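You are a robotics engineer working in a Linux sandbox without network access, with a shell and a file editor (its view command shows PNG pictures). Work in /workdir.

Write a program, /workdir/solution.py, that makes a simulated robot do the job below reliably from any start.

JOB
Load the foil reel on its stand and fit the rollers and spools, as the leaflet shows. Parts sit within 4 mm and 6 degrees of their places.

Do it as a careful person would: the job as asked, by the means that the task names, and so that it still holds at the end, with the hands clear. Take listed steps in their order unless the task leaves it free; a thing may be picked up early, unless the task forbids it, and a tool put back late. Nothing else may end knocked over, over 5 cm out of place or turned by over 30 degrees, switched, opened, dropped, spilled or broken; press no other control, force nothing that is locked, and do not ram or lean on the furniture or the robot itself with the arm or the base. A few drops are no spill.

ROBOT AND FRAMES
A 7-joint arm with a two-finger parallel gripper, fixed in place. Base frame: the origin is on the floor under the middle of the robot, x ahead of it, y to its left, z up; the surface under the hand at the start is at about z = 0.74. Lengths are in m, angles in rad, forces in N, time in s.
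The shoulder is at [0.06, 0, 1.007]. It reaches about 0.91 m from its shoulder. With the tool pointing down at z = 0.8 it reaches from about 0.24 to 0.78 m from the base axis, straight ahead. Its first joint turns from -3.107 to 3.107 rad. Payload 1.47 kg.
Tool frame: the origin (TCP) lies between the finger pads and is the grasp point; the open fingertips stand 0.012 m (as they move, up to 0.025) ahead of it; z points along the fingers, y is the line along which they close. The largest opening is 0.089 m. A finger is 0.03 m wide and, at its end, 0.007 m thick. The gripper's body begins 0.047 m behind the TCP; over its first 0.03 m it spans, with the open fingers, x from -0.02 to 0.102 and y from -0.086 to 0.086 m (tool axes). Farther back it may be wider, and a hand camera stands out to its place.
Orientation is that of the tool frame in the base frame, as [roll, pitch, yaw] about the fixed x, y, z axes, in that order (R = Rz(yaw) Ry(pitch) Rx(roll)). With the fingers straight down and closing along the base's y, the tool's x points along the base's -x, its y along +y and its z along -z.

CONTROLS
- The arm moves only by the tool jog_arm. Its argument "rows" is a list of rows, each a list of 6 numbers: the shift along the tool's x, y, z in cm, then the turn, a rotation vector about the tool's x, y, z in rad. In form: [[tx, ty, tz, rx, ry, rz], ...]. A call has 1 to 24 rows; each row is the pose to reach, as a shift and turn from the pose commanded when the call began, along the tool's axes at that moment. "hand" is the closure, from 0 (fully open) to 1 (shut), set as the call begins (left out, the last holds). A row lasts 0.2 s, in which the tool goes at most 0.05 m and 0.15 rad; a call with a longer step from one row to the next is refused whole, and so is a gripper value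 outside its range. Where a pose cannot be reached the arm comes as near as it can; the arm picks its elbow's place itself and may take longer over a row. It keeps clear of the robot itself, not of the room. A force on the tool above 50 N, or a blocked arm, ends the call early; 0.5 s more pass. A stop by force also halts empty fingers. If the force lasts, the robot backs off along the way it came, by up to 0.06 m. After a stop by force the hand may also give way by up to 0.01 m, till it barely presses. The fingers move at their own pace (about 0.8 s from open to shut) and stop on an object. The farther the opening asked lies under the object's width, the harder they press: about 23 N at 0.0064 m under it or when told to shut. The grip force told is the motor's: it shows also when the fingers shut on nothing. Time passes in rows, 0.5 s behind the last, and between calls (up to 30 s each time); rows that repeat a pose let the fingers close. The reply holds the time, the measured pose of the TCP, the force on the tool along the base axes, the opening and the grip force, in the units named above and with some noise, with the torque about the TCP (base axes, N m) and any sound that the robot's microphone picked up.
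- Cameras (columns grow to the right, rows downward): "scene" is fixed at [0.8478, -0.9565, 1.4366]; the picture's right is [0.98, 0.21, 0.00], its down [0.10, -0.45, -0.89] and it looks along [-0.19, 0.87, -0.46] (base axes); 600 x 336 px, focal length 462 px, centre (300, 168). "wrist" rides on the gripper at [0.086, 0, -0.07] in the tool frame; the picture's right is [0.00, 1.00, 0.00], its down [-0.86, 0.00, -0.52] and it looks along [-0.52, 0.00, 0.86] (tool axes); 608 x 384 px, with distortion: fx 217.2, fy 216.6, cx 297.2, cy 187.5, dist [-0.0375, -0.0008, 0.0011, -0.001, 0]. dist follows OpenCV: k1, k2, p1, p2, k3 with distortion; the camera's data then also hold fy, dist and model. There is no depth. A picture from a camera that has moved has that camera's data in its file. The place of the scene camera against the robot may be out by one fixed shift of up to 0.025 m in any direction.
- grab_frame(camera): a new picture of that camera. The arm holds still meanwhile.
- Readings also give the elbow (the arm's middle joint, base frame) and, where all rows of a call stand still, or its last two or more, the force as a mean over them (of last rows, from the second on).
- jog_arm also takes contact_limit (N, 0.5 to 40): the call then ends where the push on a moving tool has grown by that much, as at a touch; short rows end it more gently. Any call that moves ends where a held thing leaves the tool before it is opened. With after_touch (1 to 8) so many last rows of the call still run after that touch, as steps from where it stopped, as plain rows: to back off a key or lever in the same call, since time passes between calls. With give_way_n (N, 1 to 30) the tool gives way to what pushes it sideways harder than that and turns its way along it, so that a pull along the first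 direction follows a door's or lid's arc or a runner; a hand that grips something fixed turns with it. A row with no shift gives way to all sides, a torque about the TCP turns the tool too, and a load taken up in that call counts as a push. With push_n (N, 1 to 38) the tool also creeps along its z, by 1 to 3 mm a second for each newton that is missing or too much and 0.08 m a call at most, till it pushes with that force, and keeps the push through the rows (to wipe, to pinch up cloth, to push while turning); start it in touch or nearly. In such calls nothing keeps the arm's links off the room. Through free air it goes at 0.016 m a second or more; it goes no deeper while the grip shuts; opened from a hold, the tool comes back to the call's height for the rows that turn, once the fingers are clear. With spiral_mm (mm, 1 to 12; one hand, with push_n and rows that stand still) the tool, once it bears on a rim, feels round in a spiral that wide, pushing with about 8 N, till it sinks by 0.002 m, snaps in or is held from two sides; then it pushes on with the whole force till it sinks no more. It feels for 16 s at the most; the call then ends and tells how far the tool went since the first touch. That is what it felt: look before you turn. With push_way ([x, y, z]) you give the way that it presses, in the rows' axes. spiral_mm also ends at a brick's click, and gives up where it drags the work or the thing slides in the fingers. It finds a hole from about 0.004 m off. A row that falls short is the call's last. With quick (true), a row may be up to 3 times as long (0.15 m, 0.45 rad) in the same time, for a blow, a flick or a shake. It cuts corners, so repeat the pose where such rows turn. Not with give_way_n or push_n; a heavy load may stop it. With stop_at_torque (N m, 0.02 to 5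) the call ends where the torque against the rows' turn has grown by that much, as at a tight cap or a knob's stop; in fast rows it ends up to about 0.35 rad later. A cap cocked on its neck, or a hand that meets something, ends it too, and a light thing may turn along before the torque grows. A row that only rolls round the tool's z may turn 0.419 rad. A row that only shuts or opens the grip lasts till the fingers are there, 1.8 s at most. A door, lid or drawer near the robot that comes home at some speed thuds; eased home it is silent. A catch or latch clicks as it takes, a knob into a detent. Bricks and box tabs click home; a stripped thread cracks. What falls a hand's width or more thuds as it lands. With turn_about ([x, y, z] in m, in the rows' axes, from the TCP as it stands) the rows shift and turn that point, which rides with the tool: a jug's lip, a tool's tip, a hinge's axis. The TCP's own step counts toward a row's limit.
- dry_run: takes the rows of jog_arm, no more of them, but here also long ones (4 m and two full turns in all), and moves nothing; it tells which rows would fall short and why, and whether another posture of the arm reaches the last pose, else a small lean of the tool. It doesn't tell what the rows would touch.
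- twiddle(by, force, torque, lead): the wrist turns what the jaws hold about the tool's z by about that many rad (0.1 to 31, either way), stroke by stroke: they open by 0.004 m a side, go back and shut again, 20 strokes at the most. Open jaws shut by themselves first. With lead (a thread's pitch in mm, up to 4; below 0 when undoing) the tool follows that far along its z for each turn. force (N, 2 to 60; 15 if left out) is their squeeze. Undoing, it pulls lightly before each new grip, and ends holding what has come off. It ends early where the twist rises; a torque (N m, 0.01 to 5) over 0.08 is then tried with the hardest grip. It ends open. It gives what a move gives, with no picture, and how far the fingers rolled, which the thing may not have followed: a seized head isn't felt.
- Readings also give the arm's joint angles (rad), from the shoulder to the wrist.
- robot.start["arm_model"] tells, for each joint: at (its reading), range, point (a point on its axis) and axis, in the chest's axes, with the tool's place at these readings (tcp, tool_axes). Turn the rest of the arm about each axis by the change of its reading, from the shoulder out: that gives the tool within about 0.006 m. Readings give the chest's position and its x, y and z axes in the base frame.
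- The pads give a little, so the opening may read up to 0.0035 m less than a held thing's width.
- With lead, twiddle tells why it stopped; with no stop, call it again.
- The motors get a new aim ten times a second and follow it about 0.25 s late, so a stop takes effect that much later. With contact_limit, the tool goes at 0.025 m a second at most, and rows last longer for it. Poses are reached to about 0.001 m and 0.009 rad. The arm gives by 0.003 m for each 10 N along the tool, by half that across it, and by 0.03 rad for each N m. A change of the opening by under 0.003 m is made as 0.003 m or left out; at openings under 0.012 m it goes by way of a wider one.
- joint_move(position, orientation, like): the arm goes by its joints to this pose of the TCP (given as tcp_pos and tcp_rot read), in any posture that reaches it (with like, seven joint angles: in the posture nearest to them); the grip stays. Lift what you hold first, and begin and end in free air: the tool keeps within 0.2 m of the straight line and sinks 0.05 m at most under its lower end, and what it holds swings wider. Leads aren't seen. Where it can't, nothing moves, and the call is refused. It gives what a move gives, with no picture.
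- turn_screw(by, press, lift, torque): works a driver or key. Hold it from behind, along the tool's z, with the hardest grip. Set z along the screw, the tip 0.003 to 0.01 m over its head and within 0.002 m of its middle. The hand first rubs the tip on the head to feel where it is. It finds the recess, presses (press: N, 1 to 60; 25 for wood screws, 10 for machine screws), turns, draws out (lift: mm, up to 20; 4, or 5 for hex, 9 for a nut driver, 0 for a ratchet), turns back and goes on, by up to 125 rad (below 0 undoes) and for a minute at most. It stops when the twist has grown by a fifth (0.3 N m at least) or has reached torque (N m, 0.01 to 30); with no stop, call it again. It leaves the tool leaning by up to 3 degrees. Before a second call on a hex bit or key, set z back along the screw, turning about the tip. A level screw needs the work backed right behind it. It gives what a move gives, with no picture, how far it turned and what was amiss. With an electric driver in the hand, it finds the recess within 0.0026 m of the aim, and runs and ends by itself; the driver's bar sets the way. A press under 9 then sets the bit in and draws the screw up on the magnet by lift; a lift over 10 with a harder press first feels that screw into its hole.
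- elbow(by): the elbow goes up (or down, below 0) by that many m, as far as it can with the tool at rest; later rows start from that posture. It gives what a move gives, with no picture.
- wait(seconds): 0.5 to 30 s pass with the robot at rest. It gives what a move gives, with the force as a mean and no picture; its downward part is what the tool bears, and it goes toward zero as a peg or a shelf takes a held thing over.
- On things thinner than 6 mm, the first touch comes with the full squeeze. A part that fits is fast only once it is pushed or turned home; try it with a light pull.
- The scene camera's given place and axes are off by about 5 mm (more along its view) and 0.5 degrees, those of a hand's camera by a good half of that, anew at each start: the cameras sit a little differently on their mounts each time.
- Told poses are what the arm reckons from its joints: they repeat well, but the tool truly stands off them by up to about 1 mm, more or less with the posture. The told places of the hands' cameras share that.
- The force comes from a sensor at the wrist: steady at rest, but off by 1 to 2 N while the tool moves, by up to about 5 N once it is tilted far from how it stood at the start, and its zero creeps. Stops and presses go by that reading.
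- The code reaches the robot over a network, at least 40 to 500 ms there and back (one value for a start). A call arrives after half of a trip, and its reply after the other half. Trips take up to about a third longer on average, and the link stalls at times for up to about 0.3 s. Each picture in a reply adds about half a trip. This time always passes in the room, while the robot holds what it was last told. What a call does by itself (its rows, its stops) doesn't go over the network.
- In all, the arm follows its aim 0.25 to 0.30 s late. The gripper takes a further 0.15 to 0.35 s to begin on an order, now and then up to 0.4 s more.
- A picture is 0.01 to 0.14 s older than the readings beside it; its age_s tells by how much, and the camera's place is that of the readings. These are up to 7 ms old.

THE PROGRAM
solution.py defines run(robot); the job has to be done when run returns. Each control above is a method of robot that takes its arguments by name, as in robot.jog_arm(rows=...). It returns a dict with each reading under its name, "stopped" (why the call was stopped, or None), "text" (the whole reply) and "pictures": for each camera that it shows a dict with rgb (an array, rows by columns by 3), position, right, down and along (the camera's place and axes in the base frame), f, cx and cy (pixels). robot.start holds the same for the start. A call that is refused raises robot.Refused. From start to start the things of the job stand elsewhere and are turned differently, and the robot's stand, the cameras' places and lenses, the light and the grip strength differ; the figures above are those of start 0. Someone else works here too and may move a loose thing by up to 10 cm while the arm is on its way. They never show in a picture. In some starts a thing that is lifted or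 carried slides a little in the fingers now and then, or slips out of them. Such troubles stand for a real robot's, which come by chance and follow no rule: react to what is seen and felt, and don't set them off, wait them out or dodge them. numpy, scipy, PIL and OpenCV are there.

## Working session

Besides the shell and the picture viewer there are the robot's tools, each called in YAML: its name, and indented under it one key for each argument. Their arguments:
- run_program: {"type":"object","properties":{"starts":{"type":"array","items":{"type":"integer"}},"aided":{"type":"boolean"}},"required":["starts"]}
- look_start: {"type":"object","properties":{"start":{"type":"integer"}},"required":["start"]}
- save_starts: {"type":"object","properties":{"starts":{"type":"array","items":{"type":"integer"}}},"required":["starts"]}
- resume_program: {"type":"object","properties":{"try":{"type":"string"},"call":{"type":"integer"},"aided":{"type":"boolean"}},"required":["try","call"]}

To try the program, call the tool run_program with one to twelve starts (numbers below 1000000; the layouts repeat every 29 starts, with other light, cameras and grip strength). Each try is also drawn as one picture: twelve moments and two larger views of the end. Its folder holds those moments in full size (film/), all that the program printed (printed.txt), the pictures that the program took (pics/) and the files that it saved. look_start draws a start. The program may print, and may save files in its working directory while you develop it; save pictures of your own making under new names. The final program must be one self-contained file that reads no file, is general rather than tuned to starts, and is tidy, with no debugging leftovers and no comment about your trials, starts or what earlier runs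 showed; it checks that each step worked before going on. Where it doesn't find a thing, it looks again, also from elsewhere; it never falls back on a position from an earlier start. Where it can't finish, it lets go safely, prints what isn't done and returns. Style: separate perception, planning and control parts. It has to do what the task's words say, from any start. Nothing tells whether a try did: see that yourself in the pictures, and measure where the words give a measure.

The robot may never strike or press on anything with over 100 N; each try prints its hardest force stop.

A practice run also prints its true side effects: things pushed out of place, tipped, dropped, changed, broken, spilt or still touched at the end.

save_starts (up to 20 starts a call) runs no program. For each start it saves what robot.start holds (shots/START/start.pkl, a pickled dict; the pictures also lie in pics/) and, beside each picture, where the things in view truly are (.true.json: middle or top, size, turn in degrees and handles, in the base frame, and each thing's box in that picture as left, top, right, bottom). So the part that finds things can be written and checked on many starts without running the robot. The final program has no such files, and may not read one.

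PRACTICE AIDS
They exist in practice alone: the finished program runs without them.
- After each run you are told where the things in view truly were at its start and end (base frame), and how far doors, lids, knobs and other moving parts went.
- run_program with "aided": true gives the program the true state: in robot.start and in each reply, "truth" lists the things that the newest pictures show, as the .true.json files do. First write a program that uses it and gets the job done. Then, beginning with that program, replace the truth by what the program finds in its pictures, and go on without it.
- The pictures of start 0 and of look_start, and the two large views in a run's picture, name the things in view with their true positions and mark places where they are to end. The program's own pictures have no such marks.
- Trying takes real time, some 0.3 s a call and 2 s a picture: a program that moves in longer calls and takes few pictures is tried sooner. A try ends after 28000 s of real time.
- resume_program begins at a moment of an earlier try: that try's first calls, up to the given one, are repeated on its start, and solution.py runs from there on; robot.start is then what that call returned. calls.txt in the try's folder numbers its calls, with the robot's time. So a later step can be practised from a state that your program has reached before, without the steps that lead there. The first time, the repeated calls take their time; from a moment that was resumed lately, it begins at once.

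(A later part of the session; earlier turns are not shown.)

```bash
cd /workdir; cat > tab.py <<'E'
import json,pickle,numpy as np,glob,os
for i in sorted(int(x) for x in os.listdir('shots')):
    th=[]
    for c in ('scene','wrist'):
        for t in json.load(open(f'shots/{i}/pics/000_{c}.true.json'))['things']:
            if not any(u['name']==t['name'] and u['centre']==t['centre'] for u in th): th.append(t)
    d=pickle.load(open(f'shots/{i}/start.pkl','rb'))
    b=[t for t in th if 'cork' in t['name']][0]
    yaw=b['yaw']-90
    y=np.radians(yaw);R=np.array([[np.cos(y),-np.sin(y)],[np.sin(y),np.cos(y)]])
    o=np.array(b['centre'][:2])+R@np.array([.1858,.1025])
    print(i,'board',o.round(3),yaw,'tcp',d['tcp_pos'],d['chest position'][2], 'robot in board', np.round(R.T@(np.array([.06,0])-o),3))
    s=''
    for t in sorted(th,key=lambda t:t['name']):
        if t is b or 'board' in t['name']: continue
        p=R.T@(np.array(t['centre'][:2])-o)*1000
        s+=f"|{t['name'].split()[-1]} {p[0]:.0f},{p[1]:.0f},{t['centre'][2]*1000:.0f} y{(t['yaw']-yaw+180)%360-180:.0f}"
        if 'spool' in t['name']: s+=f" t{t['tilt']}"
        if 'foil' in t['name'] and t['size']!=[.12,.12,.096]: s+=str(t['size'])
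    print('   ',s)
E
python3 tab.py
```

```text
0 board [0.58  0.198] -45.0 tcp [0.3346, 0.358, 1.0275] 1.0071 robot in board [-0.228 -0.508]
    |collar 255,-100,771 y90|cone -215,70,806 y145|cone 350,-86,806 y-145|spool 422,-63,767 y-71 t0|spool 364,10,767 y69 t0|roller -330,-54,763 y-90|roller -330,-119,763 y-90|pin 217,57,761 y-109|reel -345,68,812 y90|stand -20,10,816 y0
1 board [0.545 0.375] -45.0 tcp [0.0487, 0.4146, 1.111] 1.0071 robot in board [-0.078 -0.608]
    |collar 255,-100,771 y90|cone -215,69,806 y145|cone 350,-86,806 y-145|spool 332,121,767 y-32 t0|spool 164,71,767 y25 t0|roller -330,-54,763 y-90|roller -330,-119,763 y-90|pin 184,4,761 y-117|reel -345,66,812 y90
2 board [0.545 0.163] -45.0 tcp [0.231, 0.3937, 1.021] 1.007 robot in board [-0.228 -0.458]
    |collar 255,-100,771 y90|cone -215,69,806 y144|cone 350,-86,806 y-144|spool 369,16,767 y-149 t0|spool 369,110,767 y126 t0|roller -330,-54,763 y-90|roller -330,-119,763 y-90|pin 213,-47,761 y-160|reel -345,66,812 y90|stand -20,9,816 y0
3 board [0.404 0.305] -45.0 tcp [0.0208, 0.3924, 1.1136] 1.007 robot in board [-0.027 -0.459]
    |collar 255,-101,771 y90|cone -215,69,806 y146|cone 351,-86,806 y-146|spool 179,-22,767 y-88 t0|spool 204,-93,767 y-91 t0|roller -330,-56,763 y-90|roller -330,-121,763 y-90|pin 399,96,761 y-55|reel -345,66,812 y90
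4 board [0.51  0.198] -45.0 tcp [0.4043, 0.2639, 1.0735] 1.007 robot in board [-0.178 -0.458]
    |collar 255,-100,771 y90|cone -216,69,806 y145|cone 350,-86,806 y-145|spool 481,-32,752 y-84 t90|spool 393,1,767 y131 t0|roller -331,-55,763 y-90|roller -331,-120,763 y-90|pin 313,51,761 y-19|reel -346,67,812 y90|stand -20,9,816 y0
5 board [0.545 0.375] -45.0 tcp [0.4605, 0.102, 1.0211] 1.0069 robot in board [-0.078 -0.608]
    |collar 255,-100,771 y90|cone -215,69,806 y146|cone 350,-86,806 y-146|spool 239,11,767 y98 t0|spool 373,108,767 y-121 t0|roller -330,-54,763 y-90|roller -330,-119,763 y-90|pin 415,-102,761 y49|reel -345,66,812 y90|stand -20,9,816 y0
6 board [0.51  0.269] -45.0 tcp [0.3846, 0.2003, 1.071] 1.0069 robot in board [-0.128 -0.508]
    |collar 255,-100,771 y90|cone -215,69,806 y146|cone 350,-86,806 y-146|spool 305,30,767 y10 t0|spool 369,149,767 y-160 t0|roller -331,-55,763 y-90|roller -331,-120,763 y-90|pin 460,92,747 y175|reel -345,66,812 y90|stand -20,9,816 y0
7 board [0.545 0.305] -45.0 tcp [0.3665, 0.2837, 1.0765] 1.0069 robot in board [-0.127 -0.559]
    |collar 255,-101,771 y90|cone -215,69,806 y145|cone 351,-86,806 y-145|spool 308,20,767 y147 t0|spool 304,132,767 y-6 t0|roller -329,-55,763 y-90|roller -329,-120,763 y-90|pin 163,44,761 y-177|reel -345,66,812 y90|stand -20,9,816 y0
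8 board [0.545 0.305] -45.0 tcp [0.4255, 0.0528, 1.0125] 1.0071 robot in board [-0.127 -0.559]
    |collar 255,-101,771 y90|cone -215,69,806 y146|cone 351,-86,806 y-146|spool 427,2,767 y14 t0|spool 188,-59,767 y15 t0|roller -329,-55,763 y-90|roller -329,-120,763 y-90|pin 223,29,761 y-9|reel -345,66,812 y90|stand -20,9,816 y0
9 board [0.474 0.234] -45.0 tcp [0.3903, -0.0361, 1.0661] 1.007 robot in board [-0.127 -0.458]
    |collar 255,-101,771 y90|cone -215,69,806 y146|cone 351,-86,806 y-146|spool 202,86,767 y71 t0|spool 185,34,767 y69 t0|roller -329,-55,763 y-90|roller -329,-120,763 y-90|pin 473,26,747 y8|reel -344,67,812 y90|stand -20,10,816 y0
10 board [0.545 0.375] -45.0 tcp [0.4403, 0.3018, 1.0477] 1.0071 robot in board [-0.078 -0.608]
    |collar 255,-100,771 y90|cone -215,69,806 y146|cone 350,-86,806 y-146|spool 216,-95,767 y160 t0|spool 211,61,767 y-59 t0|roller -330,-54,763 y-90|roller -330,-119,763 y-90|pin 439,-2,757 y43|reel -345,66,812 y90|stand -20,9,816 y0
11 board [0.51  0.269] -45.0 tcp [0.4475, -0.0347, 1.0508] 1.007 robot in board [-0.128 -0.508]
    |collar 255,-100,771 y90|cone -215,69,806 y145|cone 350,-86,806 y-145|spool 374,94,767 y150 t0|spool 429,-107,767 y-92 t0|roller -331,-55,763 y-90|roller -331,-120,763 y-90|pin 250,147,761 y-136|reel -345,66,812 y90|stand -20,9,816 y0
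12 board [0.545 0.305] -45.0 tcp [0.5065, -0.0606, 1.0415] 1.0071 robot in board [-0.127 -0.559]
    |collar 255,-101,771 y90|cone -215,69,806 y146|cone 351,-86,806 y-146|spool 183,55,767 y95 t0|spool 179,148,767 y-89 t0|roller -329,-55,763 y-90|roller -329,-120,763 y-90|pin 454,92,749 y175|reel -345,66,812 y90
13 board [0.51  0.269] -45.0 tcp [0.2429, 0.3654, 1.0146] 1.0068 robot in board [-0.128 -0.508]
    |collar 255,-100,771 y90|cone -215,69,806 y146|cone 350,-86,806 y-146|spool 455,77,752 y-89 t90|spool 216,35,767 y167 t0|roller -331,-55,763 y-90|roller -331,-120,763 y-90|pin 195,-66,761 y-26|reel -345,66,812 y90|stand -20,9,816 y0
14 board [0.51  0.269] -45.0 tcp [0.4539, -0.0899, 1.0108] 1.0072 robot in board [-0.128 -0.508]
    |collar 255,-100,771 y90|cone -215,69,806 y146|cone 350,-86,806 y-146|spool 461,-47,752 y-89 t90|spool 197,-83,767 y-88 t0|roller -331,-55,763 y-90|roller -331,-120,763 y-90|pin 224,143,761 y147|reel -345,66,812 y90
15 board [0.545 0.305] -45.0 tcp [0.2129, 0.4834, 1.0257] 1.0069 robot in board [-0.127 -0.559]
    |collar 255,-101,771 y90|cone -215,69,806 y145|cone 351,-86,806 y-145|spool 213,-63,767 y156 t0|spool 160,20,767 y-17 t0|roller -329,-55,763 y-90|roller -329,-120,763 y-90|pin 340,65,761 y-160|reel -345,66,812 y90|stand -20,9,816 y0
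16 board [0.545 0.234] -45.0 tcp [0.5326, -0.0338, 1.0392] 1.0073 robot in board [-0.177 -0.508]
    |collar 255,-101,771 y90|cone -215,69,806 y146|cone 351,-86,806 y-146|spool 263,114,767 y-176 t0|spool 281,2,767 y-94 t0|roller -329,-55,763 y-90|roller -329,-120,763 y-90|pin 174,69,761 y153|reel -345,66,812 y90|stand -20,9,816 y0
17 board [0.474 0.305] -45.0 tcp [0.3677, 0.1282, 1.1038] 1.0068 robot in board [-0.077 -0.508]
    |collar 255,-101,771 y90|cone -215,69,806 y145|cone 351,-86,806 y-145|spool 301,83,767 y135 t0|spool 414,35,767 y29 t0|roller -329,-55,763 y-90|roller -329,-120,763 y-90|pin 301,-1,761 y30|reel -344,67,812 y90|stand -19,9,816 y0
18 board [0.439 0.269] -45.0 tcp [0.264, 0.4082, 1.111] 1.007 robot in board [-0.078 -0.458]
    |collar 255,-100,771 y90|cone -215,69,806 y145|cone 350,-86,806 y-145|spool 182,81,767 y162 t0|spool 455,129,755 y139 t0|roller -330,-54,763 y-90|roller -330,-119,763 y-90|pin 249,151,761 y17|reel -345,66,812 y90|stand -20,9,816 y0
19 board [0.51 0.34] -45.0 tcp [0.1732, 0.4789, 1.1091] 1.0069 robot in board [-0.078 -0.559]
    |collar 255,-101,771 y90|cone -215,69,806 y144|cone 350,-86,806 y-144|spool 384,94,767 y-37 t0|spool 158,-56,767 y101 t0|roller -330,-56,763 y-90|roller -330,-121,763 y-90|pin 214,-7,761 y-139|reel -345,66,812 y90
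20 board [0.474 0.305] -45.0 tcp [0.2885, 0.3871, 1.0146] 1.0068 robot in board [-0.077 -0.508]
    |collar 255,-101,771 y90|cone -215,69,806 y146|cone 351,-86,806 y-146|spool 476,-6,752 y-93 t90|spool 214,57,767 y-132 t0|roller -329,-55,763 y-90|roller -329,-120,763 y-90|pin 197,10,761 y108|reel -344,67,812 y90|stand -19,9,816 y0
21 board [0.616 0.305] -45.0 tcp [0.3911, -0.0232, 1.0858] 1.0068 robot in board [-0.177 -0.609]
    |collar 255,-101,771 y90|cone -215,69,806 y146|cone 351,-86,806 y-146|spool 159,-39,767 y-114 t0|spool 215,-25,767 y17 t0|roller -330,-56,763 y-90|roller -330,-121,763 y-90|pin 292,43,761 y-76|reel -345,66,812 y90
22 board [0.474 0.305] -45.0 tcp [0.1913, 0.3947, 1.0585] 1.007 robot in board [-0.077 -0.508]
    |collar 255,-101,771 y90|cone -215,69,806 y144|cone 351,-86,806 y-144|spool 191,137,767 y13 t0|spool 434,-76,767 y-29 t0|roller -329,-55,763 y-90|roller -329,-120,763 y-90|reel -344,67,812 y90|stand -19,9,816 y0
23 board [0.545 0.163] -45.0 tcp [0.202, 0.3065, 1.0268] 1.007 robot in board [-0.228 -0.458]
    |collar 255,-100,771 y90|cone -215,69,806 y144|cone 350,-86,806 y-144|spool 437,58,767 y-27 t0|spool 458,13,755 y167 t0|roller -330,-54,763 y-90|roller -330,-119,763 y-90|pin 151,62,761 y-174|reel -345,66,812 y90|stand -20,9,816 y0
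24 board [0.58  0.269] -45.0 tcp [0.1523, 0.4579, 1.0296] 1.0071 robot in board [-0.177 -0.558]
    |collar 255,-100,771 y90|cone -215,69,806 y144|cone 350,-86,806 y-144|spool 472,23,752 y-84 t90|spool 152,125,767 y56 t0|roller -330,-54,763 y-90|roller -330,-119,763 y-90|pin 161,-25,761 y-120|reel -344,67,812 y90
25 board [0.474 0.234] -45.0 tcp [0.3792, 0.0971, 1.1167] 1.0072 robot in board [-0.127 -0.458]
    |collar 255,-101,771 y90|cone -215,69,806 y146|cone 351,-86,806 y-146|spool 454,98,755 y-104 t0|spool 305,132,767 y-33 t0|roller -329,-55,763 y-90|roller -329,-120,763 y-90|pin 371,89,761 y106|reel -344,67,812 y90|stand -20,10,816 y0
26 board [0.474 0.234] -45.0 tcp [0.4215, 0.3116, 1.0535] 1.007 robot in board [-0.127 -0.458]
    |collar 255,-101,771 y90|cone -215,69,806 y144|cone 351,-86,806 y-144|spool 215,35,767 y162 t0|spool 432,-17,767 y44 t0|roller -329,-55,763 y-90|roller -329,-120,763 y-90|pin 423,35,761 y-40|reel -344,67,812 y90|stand -20,10,816 y0
27 board [0.439 0.269] -45.0 tcp [0.4769, -0.0667, 1.0322] 1.007 robot in board [-0.078 -0.458]
    |collar 255,-100,771 y90|cone -215,69,806 y146|cone 350,-86,806 y-146|spool 170,-54,767 y-110 t0|spool 278,-2,767 y-170 t0|roller -330,-54,763 y-90|roller -330,-119,763 y-90|pin 462,-95,747 y-10|reel -345,66,812 y90
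28 board [0.51 0.34] -45.0 tcp [0.4277, 0.3197, 1.0159] 1.007 robot in board [-0.078 -0.559]
    |collar 255,-101,771 y90|cone -215,69,806 y145|cone 350,-86,806 y-145|spool 282,145,767 y35 t0|spool 283,48,767 y175 t0|roller -330,-56,763 y-90|roller -330,-121,763 y-90|pin 448,88,754 y-128|reel -345,66,812 y90|stand -20,9,816 y0
29 board [0.58  0.198] -45.0 tcp [0.395, -0.0698, 1.0836] 1.0072 robot in board [-0.228 -0.508]
    |collar 255,-100,771 y90|cone -215,70,806 y145|cone 350,-86,806 y-145|spool 422,-63,767 y-71 t0|spool 364,10,767 y69 t0|roller -330,-54,763 y-90|roller -330,-119,763 y-90|pin 217,57,761 y-109|reel -345,68,812 y90
30 board [0.545 0.375] -45.0 tcp [0.3965, 0.2387, 1.0461] 1.0072 robot in board [-0.078 -0.608]
    |collar 255,-100,771 y90|cone -215,69,806 y145|cone 350,-86,806 y-145|spool 332,121,767 y-32 t0|spool 164,71,767 y25 t0|roller -330,-54,763 y-90|roller -330,-119,763 y-90|pin 184,4,761 y-117|reel -345,66,812 y90|stand -20,9,816 y0
31 board [0.545 0.163] -45.0 tcp [0.4421, -0.2146, 1.0273] 1.007 robot in board [-0.228 -0.458]
    |collar 255,-100,771 y90|cone -215,69,806 y144|cone 350,-86,806 y-144|spool 369,16,767 y-149 t0|spool 369,110,767 y126 t0|roller -330,-54,763 y-90|roller -330,-119,763 y-90|pin 213,-47,761 y-160|reel -345,66,812 y90
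32 board [0.404 0.305] -45.0 tcp [0.4554, 0.0828, 1.0172] 1.0069 robot in board [-0.027 -0.459]
    |collar 255,-101,771 y90|cone -215,69,806 y146|cone 351,-86,806 y-146|spool 179,-22,767 y-88 t0|spool 204,-93,767 y-91 t0|roller -330,-56,763 y-90|roller -330,-121,763 y-90|pin 399,96,761 y-55|reel -345,66,812 y90|stand -20,9,816 y0
33 board [0.51  0.198] -45.0 tcp [0.4181, 0.3322, 1.0324] 1.007 robot in board [-0.178 -0.458]
    |collar 255,-100,771 y90|cone -216,69,806 y145|cone 350,-86,806 y-145|spool 481,-32,752 y-84 t90|spool 393,1,767 y131 t0|roller -331,-55,763 y-90|roller -331,-120,763 y-90|pin 313,51,761 y-19|reel -346,67,812 y90|stand -20,9,816 y0
58 board [0.58  0.198] -45.0 tcp [0.4585, 0.0646, 1.084] 1.007 robot in board [-0.228 -0.508]
    |collar 255,-100,771 y90|cone -215,70,806 y145|cone 350,-86,806 y-145|spool 422,-63,767 y-71 t0|spool 364,10,767 y69 t0|roller -330,-54,763 y-90|roller -330,-119,763 y-90|pin 217,57,761 y-109|reel -345,68,812 y90|stand -20,10,816 y0
59 board [0.545 0.375] -45.0 tcp [0.155, 0.3956, 1.0776] 1.0071 robot in board [-0.078 -0.608]
    |cone -215,69,806 y145|cone 350,-86,806 y-145|spool 332,121,767 y-32 t0|spool 164,71,767 y25 t0|roller -330,-54,763 y-90|roller -330,-119,763 y-90|pin 184,4,761 y-117|reel -345,66,812 y90
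```

```bash
cd /workdir; python3 - <<'E'
import pickle,numpy as np
d=pickle.load(open('shots/0/start.pkl','rb'))
c=d['pictures']['scene']
def ray(u,v): 
    r=c['along']+c['right']*(u-c['cx'])/c['f']+c['down']*(v-c['cy'])/c['f']; return r
y=np.radians(-45);R=np.array([[np.cos(y),-np.sin(y)],[np.sin(y),np.cos(y)]])
for u,v,z in [(745,415,.74),(1198,648,.74),(1358,553,.74),(680,1040,.74),(680,945,.752),(1138,716,.752),(62,345,.752),(512,612,.778),(872,672,.768),(942,720,.768)]:
    r=ray(170+u/4,60+v/4); p=c['position']+r*(z-c['position'][2])/r[2]
    print(p.round(3), (R.T@(p[:2]-[.58,.198])).round(3))
E
cat > ex_lib.py <<'E'
import numpy as np, cv2, pickle, json
from scipy.spatial.transform import Rotation as Rot
def rpy(r): return Rot.from_euler('xyz', r).as_matrix()
def unit(v): v=np.asarray(v,float); return v/np.linalg.norm(v)
class Arm:
    def __init__(s, robot):
        s.r=robot; s.last=robot.start
        s.p=np.array(s.last['tcp_pos']); s.R=rpy(s.last['tcp_rot']); s.n=0
    def sync(s):
        s.p=np.array(s.last['tcp_pos']); s.R=rpy(s.last['tcp_rot'])
    def go(s,p,R=None,step=0.04,rstep=0.14,hold=0,**kw):
        R=s.R if R is None else R; p=np.asarray(p,float)
        rv=Rot.from_matrix(s.R.T@R).as_rotvec(); d=p-s.p
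        n=max(1,int(np.ceil(max(np.linalg.norm(d)/step,np.linalg.norm(rv)/rstep))))
        poses=[(s.p+d*k/n, s.R@Rot.from_rotvec(rv*k/n).as_matrix()) for k in range(1,n+1)]
        poses+=[poses[-1]]*hold
        while poses:
            ch,poses=poses[:24],poses[24:]
            rows=[[*(100*s.R.T@(q-s.p)).tolist(),*Rot.from_matrix(s.R.T@Q).as_rotvec().tolist()] for q,Q in ch]
            s.last=s.r.jog_arm(rows=rows,**kw)
            if s.last['stopped']:
                print('STOP',s.last['text']); s.sync(); return False
            s.p,s.R=ch[-1]
        return True
    def pic(s,name,cam='wrist'):
        g=s.r.grab_frame(camera=cam)
        pickle.dump(g,open(f'{name}.pkl','wb'))
        cv2.imwrite(f'{name}.png',g['pictures'][cam]['rgb'][...,::-1])
        return g
CAM_P=np.array([0.086,0,-0.07]); CAM_R=np.array([[0,1,0],[-0.8556,0,-0.5176],[-0.5176,0,0.8556]]).T
def look_pose(target,az,el,dist):
    """camera at dist from target, looking along azimuth az (base), down by el; upside-down picture"""
    al=np.array([np.cos(el)*np.cos(az),np.cos(el)*np.sin(az),-np.sin(el)])
    right=np.array([-np.sin(az),np.cos(az),0]); down=np.cross(al,right)
    R=np.column_stack([right,down,al])@CAM_R.T
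    u,_,vt=np.linalg.svd(R); R=u@vt
    return np.asarray(target)-al*dist-R@CAM_P, R
def board_from_truth(truth):
    b=[t for t in truth if 'cork' in t['name']][0]
    y=np.radians(b['yaw']-90); R=Rot.from_euler('z',y).as_matrix()
    o=np.array([*b['centre'][:2],0])+R@np.array([.1858,.1025,0])
    return o,R,y
E
cat > ex1.py <<'E'
def run(robot):
    a=Arm(robot)
    print(robot.start.keys()); print(robot.start['truth'])
    tr=robot.start['truth']
    if isinstance(tr,dict): tr=tr['things']
    o,B,y=board_from_truth(tr)
    W=lambda x,yy,z: o+B@np.array([x,yy,z])
    a.go([a.p[0],a.p[1],1.1]); print(a.last.keys(), a.last['pictures'].keys() if a.last.get('pictures') else None); print(a.last['text'])
    for k,(tx,tz,d) in enumerate([(0.08,0.88,0.3),(0.0,0.93,0.2),(0.16,0.93,0.2),(0.08,0.93,0.2)]):
        p,R=look_pose(W(tx,0.33,tz),y+np.pi/2,np.radians(35),d)
        print(p)
        a.go(p,R,hold=1); a.pic(f'leaf{k}')
    a.pic('sc','scene')
E
cat ex_lib.py ex1.py > solution.py
```

```text
[0.743 0.432 0.74 ] [-0.05  0.28]
[1.076 0.149 0.74 ] [0.385 0.316]
[1.203 0.302 0.74 ] [0.367 0.514]
[ 0.783 -0.271  0.74 ] [ 0.476 -0.188]
[ 0.775 -0.217  0.752] [ 0.432 -0.156]
[1.027 0.043 0.752] [0.426 0.207]
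[0.137 0.419 0.752] [-0.469 -0.157]
[0.629 0.038 0.778] [ 0.148 -0.078]
[0.863 0.033 0.768] [0.316 0.083]
[ 0.906 -0.009  0.768] [0.377 0.084]
```

```bash
cd /workdir; sed -i 's/\[(0.08,0.88,0.3),(0.0,0.93,0.2),(0.16,0.93,0.2),(0.08,0.93,0.2)\]/[(0.18,0.90,0.32),(0.08,0.93,0.2),(0.18,0.93,0.2),(0.28,0.93,0.2)]/' ex1.py; cat ex_lib.py ex1.py > solution.py
```

```text
(no output)
```

run_program:
  starts: [3]
  aided: true

```text
start 3: the program ran to its end; ended at 16 s after 10 calls; force stops 0; side effects: none; picture: runs/004_start3/film.png
truly, at the start (base frame, m): cork brake disc middle [0.2, 0.364, 0.782], turned 45.0 degrees; core cone middle [0.3, 0.506, 0.806], turned 101.0 degrees; core cone middle [0.591, -0.004, 0.806], turned 169.0 degrees; narrow foil reel middle [0.207, 0.596, 0.812], turned 45.0 degrees; brass collar middle [0.513, 0.053, 0.771], turned 45.0 degrees; lock pin middle [0.754, 0.091, 0.761], turned -100.0 degrees; guide roller middle [0.131, 0.499, 0.763], turned -135.0 degrees; edge spool middle [0.515, 0.163, 0.767], turned -133.0 degrees; guide roller middle [0.085, 0.453, 0.763], turned -135.0 degrees; edge spool middle [0.482, 0.095, 0.767], turned -136.0 degrees
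truly, at the end (base frame, m): cork brake disc middle [0.2, 0.364, 0.782], turned 45.0 degrees; core cone middle [0.3, 0.506, 0.806], turned 101.0 degrees; core cone middle [0.591, -0.004, 0.806], turned 169.0 degrees; narrow foil reel middle [0.207, 0.596, 0.812], turned 45.0 degrees; brass collar middle [0.513, 0.053, 0.771], turned 45.0 degrees; lock pin middle [0.754, 0.091, 0.761], turned -100.0 degrees; guide roller middle [0.131, 0.499, 0.763], turned -135.0 degrees; edge spool middle [0.515, 0.163, 0.767], turned -133.0 degrees; guide roller middle [0.085, 0.453, 0.763], turned -135.0 degrees; edge spool middle [0.482, 0.095, 0.767], turned -136.0 degrees; reel stand leaflet middle [0.772, 0.356, 0.873], turned -42.0 degrees; reel stand middle [0.396, 0.325, 0.816], turned -45.0 degrees; reel parts board middle [0.403, 0.304, 0.759], turned -45.0 degrees
dict_keys(['stopped', 'text', 'time', 'tcp_pos', 'tcp_rot', 'ft_force', 'ft_torque', 'opening', 'grasp_force', 'joint angles', 'elbow', 'chest position', 'chest axes', 'truth', 'pictures', 'arm_model'])
[{'name': 'cork brake disc', 'centre': [0.2, 0.364, 0.782], 'size': [0.06, 0.06, 0.008], 'yaw': 45.0, 'tilt': 90, 'foot_top_z': [0.75, 0.814]}, {'name': 'core cone', 'centre': [0.3, 0.506, 0.806], 'size': [0.108, 0.108, 0.073], 'yaw': 101.0, 'tilt': 90, 'foot_top_z': [0.752, 0.86]}, {'name': 'core cone', 'centre': [0.591, -0.004, 0.806], 'size': [0.108, 0.108, 0.073], 'yaw': 169.0, 'tilt': 90, 'foot_top_z': [0.752, 0.86]}, {'name': 'narrow foil reel', 'centre': [0.207, 0.596, 0.812], 'size': [0.12, 0.12, 0.096], 'yaw': 45.0, 'tilt': 90, 'foot_top_z': [0.749, 0.874]}, {'name': 'brass collar', 'centre': [0.513, 0.053, 0.771], 'size': [0.038, 0.038, 0.016], 'yaw': 45.0, 'tilt': 90, 'foot_top_z': [0.747, 0.794]},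 {'name': 'lock pin', 'centre': [0.754, 0.091, 0.761], 'size': [0.018, 0.018, 0.054], 'yaw': -100.0, 'tilt': 90, 'foot_top_z': [0.752, 0.77]}, {'name': 'guide roller', 'centre': [0.131, 0.499, 0.763], 'size': [0.022, 0.022, 0.132], 'yaw': -135.0, 'tilt': 90, 'foot_top_z': [0.751, 0.775]}, {'name': 'edge spool', 'centre': [0.515, 0.163, 0.767], 'size': [0.026, 0.026, 0.03], 'yaw': -133.0, 'tilt': 0, 'foot_top_z': [0.752, 0.782]}, {'name': 'guide roller', 'centre': [0.085, 0.453, 0.763], 'size': [0.022, 0.022, 0.132], 'yaw': -135.0, 'tilt': 90, 'foot_top_z': [0.751, 0.775]}, {'name': 'edge spool', 'centre': [0.482, 0.095, 0.767], 'size': [0.026, 0.026, 0.03], 'yaw': -136.0, 'tilt': 0, 'foot_top_z': [0.752, 0.782]}]
dict_keys(['stopped', 'text', 'time', 'tcp_pos', 'tcp_rot', 'ft_force', 'ft_torque', 'opening', 'grasp_force', 'joint angles', 'elbow', "joints allow a turn about the tool's z of", 'chest position', 'chest axes', 'truth', 'pictures']) None
time: 0.9
tcp_pos: [0.0213, 0.3927, 1.0996]
tcp_rot: [-3.141, 0.0, -3.142]
ft_force: [0.0, 0.2, -0.1]
ft_torque: [-0.03, -0.01, 0.0]
opening: 0.0888
grasp_force: 0.0
joint angles: [1.658, -0.279, 0.009, 1.948, 0.003, 1.471, -1.475]
elbow: [0.0619, -0.0299, 1.3029]
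joints allow a turn about the tool's z of: [4.712, -1.571]
chest position: [0.0, -0.0002, 1.007]
chest axes: [[1.0, 0.0, 0.0], [0.0, 1.0, 0.0], [0.0, 0.0, 1.0]]
[0.65475475 0.30143543 1.0542543 ]
[0.65355143 0.44165346 1.01542513]
[0.72426211 0.37094279 1.01542513]
[0.79497278 0.30023211 1.01542513]
```

```bash
cd /workdir; ls -R runs/004_start3 | head -60; cat runs/004_start3/calls.txt; python3 -c "
import cv2,numpy as np
ims=[cv2.resize(cv2.imread(f'runs/004_start3/leaf{i}.png')[::-1,::-1],None,fx=1.6,fy=1.6,interpolation=cv2.INTER_CUBIC) for i in range(4)]
cv2.imwrite('v/a.png',np.vstack([np.hstack(ims[:2]),np.hstack(ims[2:])]))"
```

```text
runs/004_start3:
calls.txt
film
film.png
leaf0.pkl
leaf0.png
leaf1.pkl
leaf1.png
leaf2.pkl
leaf2.png
leaf3.pkl
leaf3.png
pics
printed.txt
sc.pkl
sc.png
solution.py

runs/004_start3/film:
00_0s.png
01_0s.png
02_6s.png
03_6s.png
04_6s.png
05_12s.png
06_12s.png
07_15s.png
08_15s.png
09_15s.png
10_16s.png
11_16s.png

runs/004_start3/pics:
000_scene.json
000_scene.png
000_wrist.json
000_wrist.png
004_wrist.json
004_wrist.png
006_wrist.json
006_wrist.png
009_wrist.json
009_wrist.png
011_wrist.json
011_wrist.png
012_scene.json
012_scene.png
1 0.9 s jog_arm
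2 6.2 s jog_arm
3 6.6 s grab_frame
4 8.6 s jog_arm
5 9.1 s grab_frame
6 11.7 s jog_arm
7 12.2 s grab_frame
8 14.2 s jog_arm
9 14.6 s grab_frame
10 15.2 s grab_frame
```

View /workdir/v/a.png

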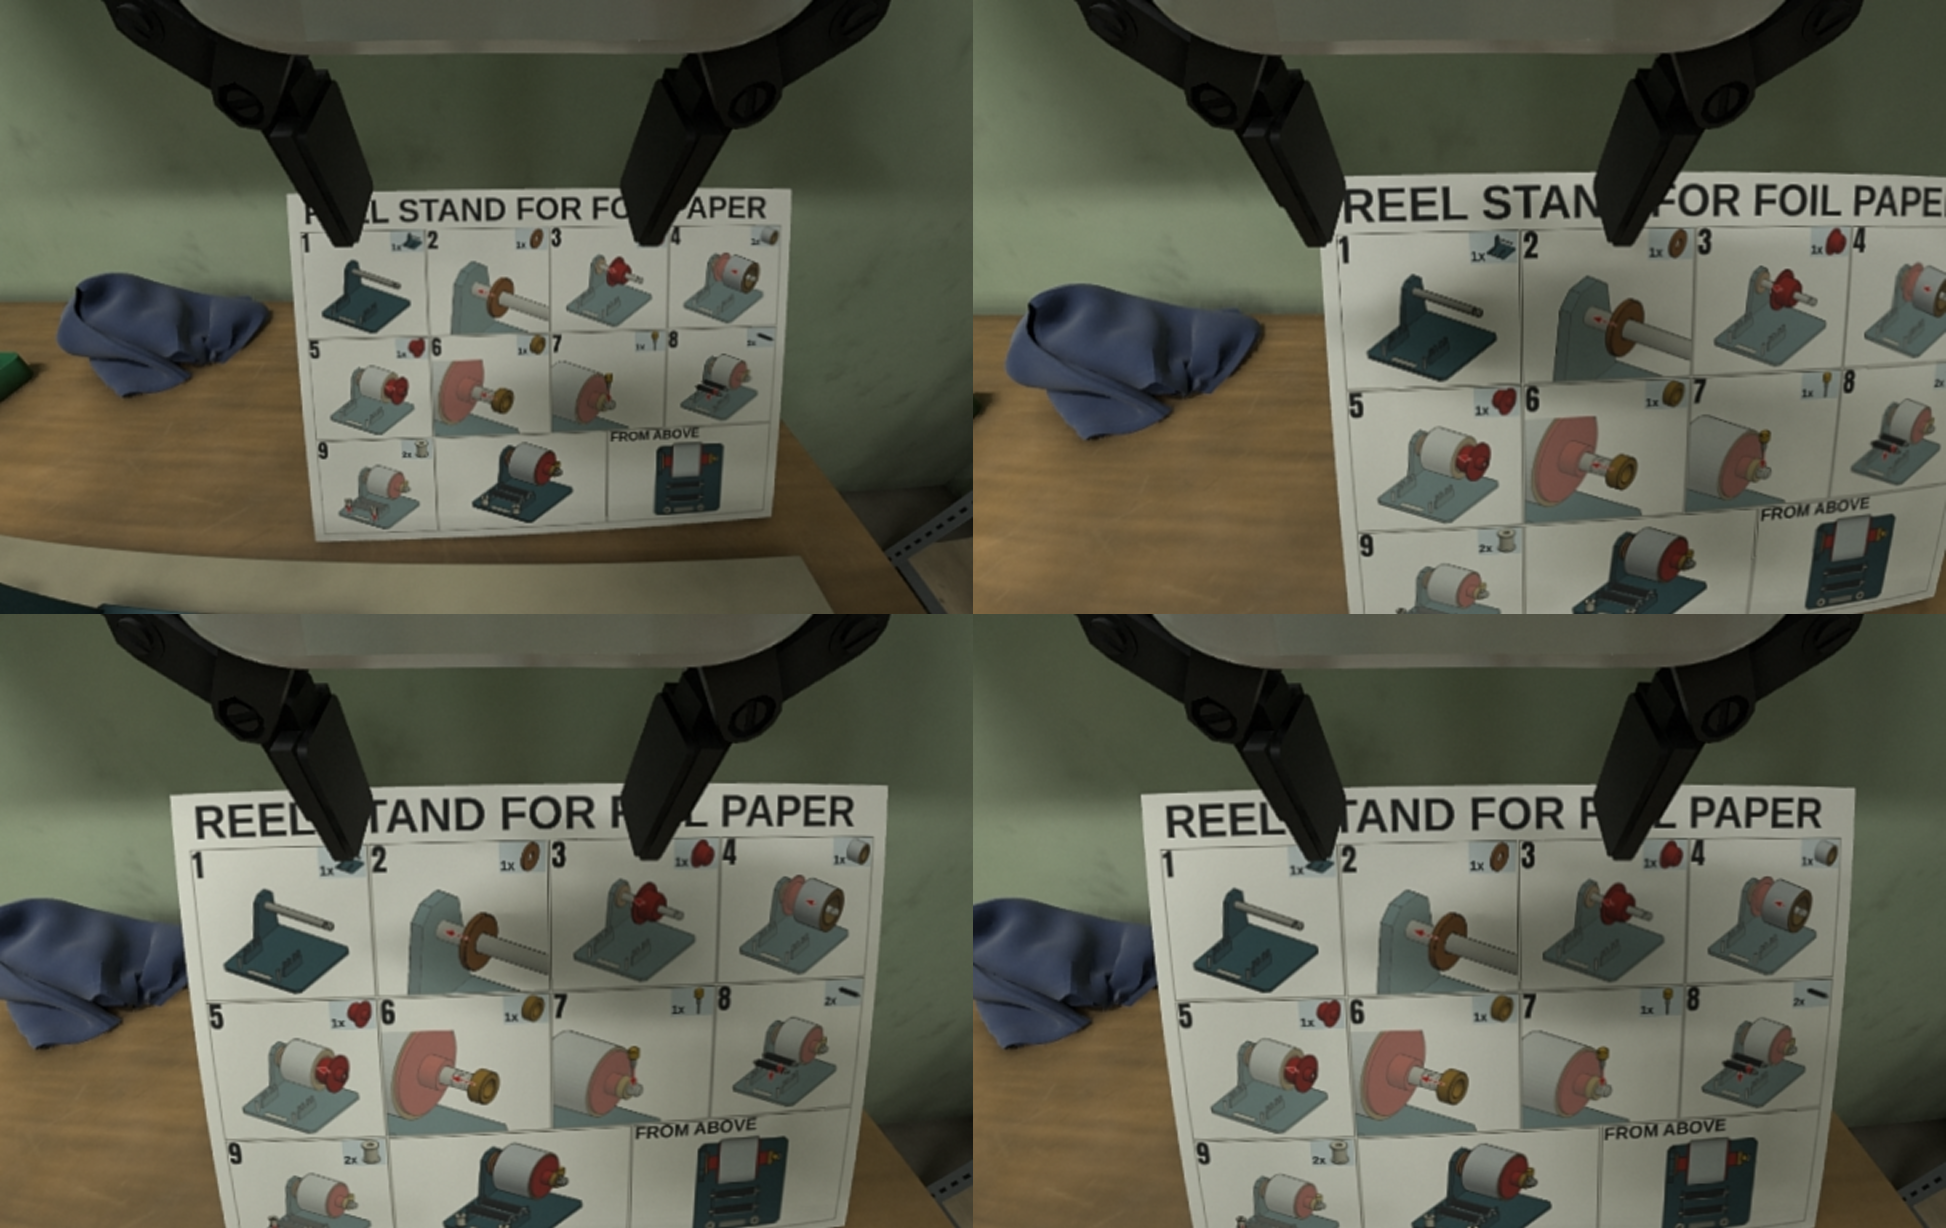

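View /workdir/runs/004_start3/film.png

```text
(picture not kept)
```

```bash
cd /workdir; python3 - <<'E'
import pickle,os,numpy as np
for i in sorted(int(x) for x in os.listdir('shots')):
    d=pickle.load(open(f'shots/{i}/start.pkl','rb')); w=d['pictures']['wrist']; s=d['pictures']['scene']
    print(i,d['tcp_rot'],d['joint angles'],'f',w['f'],w['fy'],w['cx'],w['cy'],w['dist'][:2],w['rgb'].shape[:2],s['position'],s['f'])
for k in range(4):
    d=pickle.load(open(f'runs/004_start3/leaf{k}.pkl','rb')); print(d['joint angles'],d['elbow'],d['tcp_pos'],d['tcp_rot'])
print(d['text'])
from scipy.spatial.transform import Rotation as Rot
for i in range(8):
    d=pickle.load(open(f'shots/{i}/start.pkl','rb')); w=d['pictures']['wrist']
    R=Rot.from_euler('xyz',d['tcp_rot']).as_matrix()
    print((R.T@(w['position']-d['tcp_pos'])).round(4),(R.T@w['along']).round(4),(R.T@w['right']).round(4))
E
```

```text
0 [3.141, 0.0, -3.141] [0.895, -0.093, 0.021, 1.969, 0.002, 1.265, -2.227] f 217.2 216.6 297.2 187.5 [-0.0375 -0.0008] (384, 608) [ 0.8478 -0.9565  1.4366] 461.6
1 [3.141, 0.002, -3.141] [1.588, -0.206, 0.009, 1.847, 0.0, 1.499, -1.543] f 217.2 216.6 297.2 187.5 [-0.0375 -0.0008] (384, 608) [-0.3879  0.3077  1.1126] 461.6
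2 [-3.14, 0.0, -3.14] [1.148, -0.162, 0.012, 2.061, 0.002, 1.244, -1.983] f 217.2 216.6 297.2 187.5 [-0.0375 -0.0008] (384, 608) [ 0.7028 -0.6997  1.1467] 461.6
3 [-3.141, 0.0, -3.142] [1.662, -0.272, 0.007, 1.902, 0.002, 1.511, -1.473] f 217.2 216.6 297.2 187.5 [-0.0375 -0.0008] (384, 608) [ 0.6417 -0.5782  1.2189] 461.6
4 [3.141, -0.002, 3.14] [0.653, -0.152, 0.002, 1.901, 0.0, 1.395, -2.487] f 217.2 216.6 297.2 187.5 [-0.0375 -0.0008] (384, 608) [ 0.8919 -0.9671  1.4268] 461.6
5 [3.141, -0.002, 3.142] [1.616, -0.609, -1.091, 2.082, -0.539, 1.4, -2.429] f 217.2 216.6 297.2 187.5 [-0.0375 -0.0008] (384, 608) [ 0.9349 -0.3742  1.2939] 363.5
6 [-3.141, 0.0, -3.141] [1.03, -0.363, -0.393, 2.073, -0.138, 1.405, -2.459] f 217.2 216.6 297.2 187.5 [-0.0375 -0.0008] (384, 608) [-0.2633  0.5851  1.3024] 389.4
7 [-3.141, 0.0, 3.14] [0.721, -0.208, 0.023, 1.948, 0.005, 1.401, -2.398] f 217.2 216.6 297.2 187.5 [-0.0375 -0.0008] (384, 608) [-0.1799  0.7342  1.2445] 391.0
8 [3.142, 0.0, 3.14] [1.447, -0.806, -0.97, 2.227, -0.642, 1.471, -2.41] f 217.2 216.6 297.2 187.5 [-0.0375 -0.0008] (384, 608) [ 1.0864 -0.3992  1.1403] 402.7
9 [3.142, 0.0, -3.141] [1.157, -0.895, -0.803, 2.178, -0.597, 1.66, -2.62] f 217.2 216.6 297.2 187.5 [-0.0375 -0.0008] (384, 608) [ 0.8461 -0.9499  1.4313] 461.6
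10 [-3.14, 0.0, -3.141] [0.63, 0.021, 0.04, 1.784, -0.002, 1.337, -2.47] f 217.2 216.6 297.2 187.5 [-0.0375 -0.0008] (384, 608) [ 0.9341 -0.439   1.2474] 394.8
11 [-3.14, 0.0, 3.141] [1.346, -0.806, -0.998, 2.063, -0.654, 1.59, -2.632] f 217.2 216.6 297.2 187.5 [-0.0375 -0.0008] (384, 608) [ 0.7093 -0.9226  1.3819] 461.6
12 [3.141, 0.0, 3.141] [1.496, -0.667, -1.25, 1.894, -0.628, 1.506, -2.77] f 217.2 216.6 297.2 187.5 [-0.0375 -0.0008] (384, 608) [ 0.8026 -0.6187  1.2104] 461.6
13 [3.141, 0.0, 3.14] [1.129, -0.23, -0.021, 2.145, -0.005, 1.227, -2.028] f 217.2 216.6 297.2 187.5 [-0.0375 -0.0008] (384, 608) [ 0.8388 -0.9188  1.4196] 461.6
14 [3.141, 0.0, -3.14] [-0.709, -0.272, 0.436, 2.169, 0.12, 1.222, 2.812] f 217.2 216.6 297.2 187.5 [-0.0375 -0.0008] (384, 608) [ 0.5634 -0.6786  1.1435] 453.4
15 [3.142, 0.0, -3.142] [1.246, 0.096, 0.019, 1.758, -0.002, 1.288, -1.876] f 217.2 216.6 297.2 187.5 [-0.0375 -0.0008] (384, 608) [ 0.5997 -0.9673  1.2604] 461.6
16 [3.141, 0.0, -3.141] [-1.906, -0.871, 1.278, 1.789, 0.824, 1.648, 2.45] f 217.2 216.6 297.2 187.5 [-0.0375 -0.0008] (384, 608) [ 0.9268 -0.5225  1.1901] 441.5
17 [3.141, 0.0, -3.14] [1.285, -0.634, -0.607, 2.086, -0.344, 1.599, -2.379] f 217.2 216.6 297.2 187.5 [-0.0375 -0.0008] (384, 608) [-0.3958  0.4177  1.1874] 417.1
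18 [3.142, 0.0, -3.141] [1.096, -0.065, 0.01, 1.7, 0.0, 1.506, -2.035] f 217.2 216.6 297.2 187.5 [-0.0375 -0.0008] (384, 608) [ 0.6014 -0.6476  1.2741] 461.6
19 [-3.142, 0.0, -3.141] [1.309, 0.061, 0.03, 1.562, -0.002, 1.52, -1.801] f 217.2 216.6 297.2 187.5 [-0.0375 -0.0008] (384, 608) [ 0.6267 -0.5137  1.2473] 457.5
20 [3.141, 0.002, 3.141] [0.99, -0.094, 0.045, 2.009, 0.003, 1.225, -2.107] f 217.2 216.6 297.2 187.5 [-0.0375 -0.0008] (384, 608) [ 0.7506 -0.5688  1.2531] 398.3
21 [-3.141, 0.0, -3.141] [1.201, -0.871, -0.782, 2.119, -0.574, 1.7, -2.592] f 217.2 216.6 297.2 187.5 [-0.0375 -0.0008] (384, 608) [ 0.9924 -0.4691  1.2124] 453.4
22 [-3.14, -0.002, -3.141] [1.234, -0.213, 0.014, 2.004, 0.003, 1.353, -1.895] f 217.2 216.6 297.2 187.5 [-0.0375 -0.0008] (384, 608) [ 0.8188 -1.2365  1.5325] 461.6
23 [-3.14, 0.0, -3.141] [1.119, -0.48, 0.016, 2.323, 0.007, 1.3, -2.012] f 217.2 216.6 297.2 187.5 [-0.0375 -0.0008] (384, 608) [ 0.8541 -0.7359  1.084 ] 459.5
24 [-3.141, 0.0, -3.138] [1.367, -0.04, 0.005, 1.906, 0.0, 1.276, -1.773] f 217.2 216.6 297.2 187.5 [-0.0375 -0.0008] (384, 608) [ 0.7784 -0.6556  1.177 ] 443.5
25 [3.141, 0.0, -3.141] [1.234, -0.641, -0.623, 2.04, -0.358, 1.639, -2.457] f 217.2 216.6 297.2 187.5 [-0.0375 -0.0008] (384, 608) [-0.1547  0.8012  1.1878] 405.2
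26 [-3.142, 0.0, 3.14] [0.702, -0.009, 0.01, 1.801, 0.0, 1.349, -2.429] f 217.2 216.6 297.2 187.5 [-0.0375 -0.0008] (384, 608) [ 0.6853 -0.6975  1.145 ] 461.6
27 [3.142, 0.0, -3.141] [1.363, -0.733, -1.14, 2.012, -0.654, 1.506, -2.745] f 217.2 216.6 297.2 187.5 [-0.0375 -0.0008] (384, 608) [ 0.2111 -0.6162  1.2872] 461.6
28 [-3.141, 0.0, -3.142] [0.665, 0.031, 0.051, 1.862, -0.002, 1.246, -2.426] f 217.2 216.6 297.2 187.5 [-0.0375 -0.0008] (384, 608) [-0.3806  0.3758  1.1902] 434.2
29 [-3.138, -0.001, 3.14] [-1.693, -1.018, 0.841, 2.079, 0.709, 1.812, 2.185] f 217.2 216.6 297.2 187.5 [-0.0375 -0.0008] (384, 608) [ 0.9114 -0.6261  1.2198] 401.0
30 [3.142, -0.002, 3.142] [0.815, -0.229, -0.178, 2.051, -0.04, 1.318, -2.489] f 217.2 216.6 297.2 187.5 [-0.0375 -0.0008] (384, 608) [ 1.0549 -0.3761  1.2657] 461.4
31 [3.141, -0.002, 3.14] [-0.707, -0.138, 0.183, 2.014, 0.026, 1.264, 2.611] f 217.2 216.6 297.2 187.5 [-0.0375 -0.0008] (384, 608) [-0.214   0.5869  1.1562] 405.9
32 [3.141, 0.0, 3.141] [0.951, -0.321, -0.656, 2.152, -0.204, 1.255, -2.758] f 217.2 216.6 297.2 187.5 [-0.0375 -0.0008] (384, 608) [-0.8499  0.5081  1.1558] 461.6
33 [-3.141, 0.0, 3.142] [0.717, 0.031, 0.031, 1.815, 0.0, 1.293, -2.393] f 217.2 216.6 297.2 187.5 [-0.0375 -0.0008] (384, 608) [ 0.7844 -1.0525  1.2811] 461.6
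58 [3.142, 0.0, 3.142] [1.696, -0.794, -1.023, 1.918, -0.658, 1.681, -2.384] f 217.2 216.6 297.2 187.5 [-0.0375 -0.0008] (384, 608) [ 0.758  -0.668   1.2487] 413.7
59 [3.141, 0.0, -3.142] [1.312, -0.244, 0.021, 1.979, 0.005, 1.407, -1.812] f 217.2 216.6 297.2 187.5 [-0.0375 -0.0008] (384, 608) [ 1.0663 -0.4244  1.0813] 461.6Traceback (most recent call last):
  File "<stdin>", line 6, in <module>
KeyError: 'joint angles'
```

```bash
cd /workdir; cat >> ex_lib.py <<'E'
class Kin:
    def __init__(s,start):
        m=start['arm_model']; C=np.array(start['chest axes'],float); c=np.array(start['chest position'])
        s.q0=np.array(m['at']); s.lim=np.array(m['range'])
        s.pt=np.array(m['point'])@C+c; s.ax=np.array(m['axis'])@C; s.ax/=np.linalg.norm(s.ax,axis=1)[:,None]
        s.tcp=np.array(m['tcp'])@C+c; s.R0=rpy(start['tcp_rot'])
    def fk(s,q):
        R=np.eye(3); t=np.zeros(3); P=[];A=[]
        Rs=Rot.from_rotvec(s.ax*(np.asarray(q)-s.q0)[:,None]).as_matrix()
        for i in range(7):
            P.append(R@s.pt[i]+t); A.append(R@s.ax[i])
            t=t+R@(s.pt[i]-Rs[i]@s.pt[i]); R=R@Rs[i]
        return R@s.tcp+t,R@s.R0,np.array(P),np.array(A)
    def ik(s,p,R,q):
        q=np.array(q,float)
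        for it in range(200):
            t,Q,P,A=s.fk(q)
            e=np.r_[p-t,0.3*Rot.from_matrix(R@Q.T).as_rotvec()]
            J=np.vstack([np.cross(A,t-P).T,0.3*A.T])
            Ji=J.T@np.linalg.inv(J@J.T+1e-4*np.eye(6))
            g=np.zeros(7); g[2]=-q[2]*0.3
            dq=Ji@e+(np.eye(7)-Ji@J)@g*(it<150)
            dq*=min(1,0.3/np.abs(dq).max())
            q=np.clip(q+dq,s.lim[:,0]+.05,s.lim[:,1]-.05)
            if np.abs(dq).max()<1e-4: break
        return q,np.linalg.norm(e)
    def natural(s,p,R):
        q1=np.arctan2(p[1],p[0]-0.06); az=np.arctan2(R[1,1],R[0,1])-np.pi/2
        q7=(q1-az-np.pi+np.pi)%(2*np.pi)-np.pi
        return s.ik(p,R,[q1,0,0,1.8,0,1.3,np.clip(q7,-2.9,2.9)])
def jm(a,kin,p,R):
    q,e=kin.natural(p,R)
    a.last=a.r.joint_move(position=list(map(float,p)),orientation=Rot.from_matrix(R).as_euler('xyz').tolist(),like=q.tolist())
    a.sync(); print('jm',q.round(2),round(e,4),a.last['joint angles'],a.last['stopped'])
E
cat > ex1.py <<'E'
def run(robot):
    a=Arm(robot); kin=Kin(robot.start)
    o,B,y=board_from_truth(robot.start['truth'])
    W=lambda x,yy,z: o+B@np.array([x,yy,z])
    a.go([a.p[0],a.p[1],1.1])
    r=np.radians
    p,R=look_pose(W(0,0,.75),y-np.pi/2,r(90),0.42)
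    jm(a,kin,p,R); a.pic('top')
    views=[('st0',(-.02,0.0,.76),-90,90,.28),('st1',(0.06,.09,.85),-90,90,.15),('st2',(-.08,.09,.85),-90,90,.16),('st3',(-.03,-.06,.78),-90,90,.16),
           ('st4',(-.03,-.06,.78),-180,50,.18),('st5',(0.06,.09,.85),-180,30,.16),('st6',(0.0,.09,.85),-90,45,.17),
           ('c2a',(.35,-.086,.806),-90,90,.2),('c2b',(.35,-.086,.806),-145,40,.2),('c2c',(.35,-.086,.806),-55,40,.2),('col',(.255,-.1,.771),-90,90,.16),('col2',(.255,-.1,.771),-40,50,.16),('sp',(.19,-.06,.767),-90,60,.15),('pin',(.399,.096,.761),-90,90,.15),
           ('ck',(-.186,-.103,.782),-90,90,.16),('ck2',(-.186,-.103,.782),-20,45,.17),('ro',(-.33,-.088,.763),-90,90,.16),('ro2',(-.33,-.088,.763),0,50,.2),
           ('re',(-.345,.066,.812),-90,90,.24),('re2',(-.345,.066,.812),0,35,.24),('c1',(-.215,.069,.806),-90,90,.2)]
    for n,t,az,el,d in views:
        p,R=look_pose(W(*t),y+r(az),r(el),d)
        q,e=kin.natural(p,R); print(n,p.round(3),q.round(2),round(e,4))
        if e>0.002: continue
        a.go([*a.p[:2],max(a.p[2],0.97)]); a.go([*p[:2],max(p[2],0.97)],R); a.go(p,R,hold=1,step=0.025); print(a.last['joint angles'],a.last['elbow'],np.round(a.last['tcp_pos']-p,4))
        a.pic(n)
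    a.go([*a.p[:2],1.0])
E
cat ex_lib.py ex1.py > solution.py
```

```text
(no output)
```

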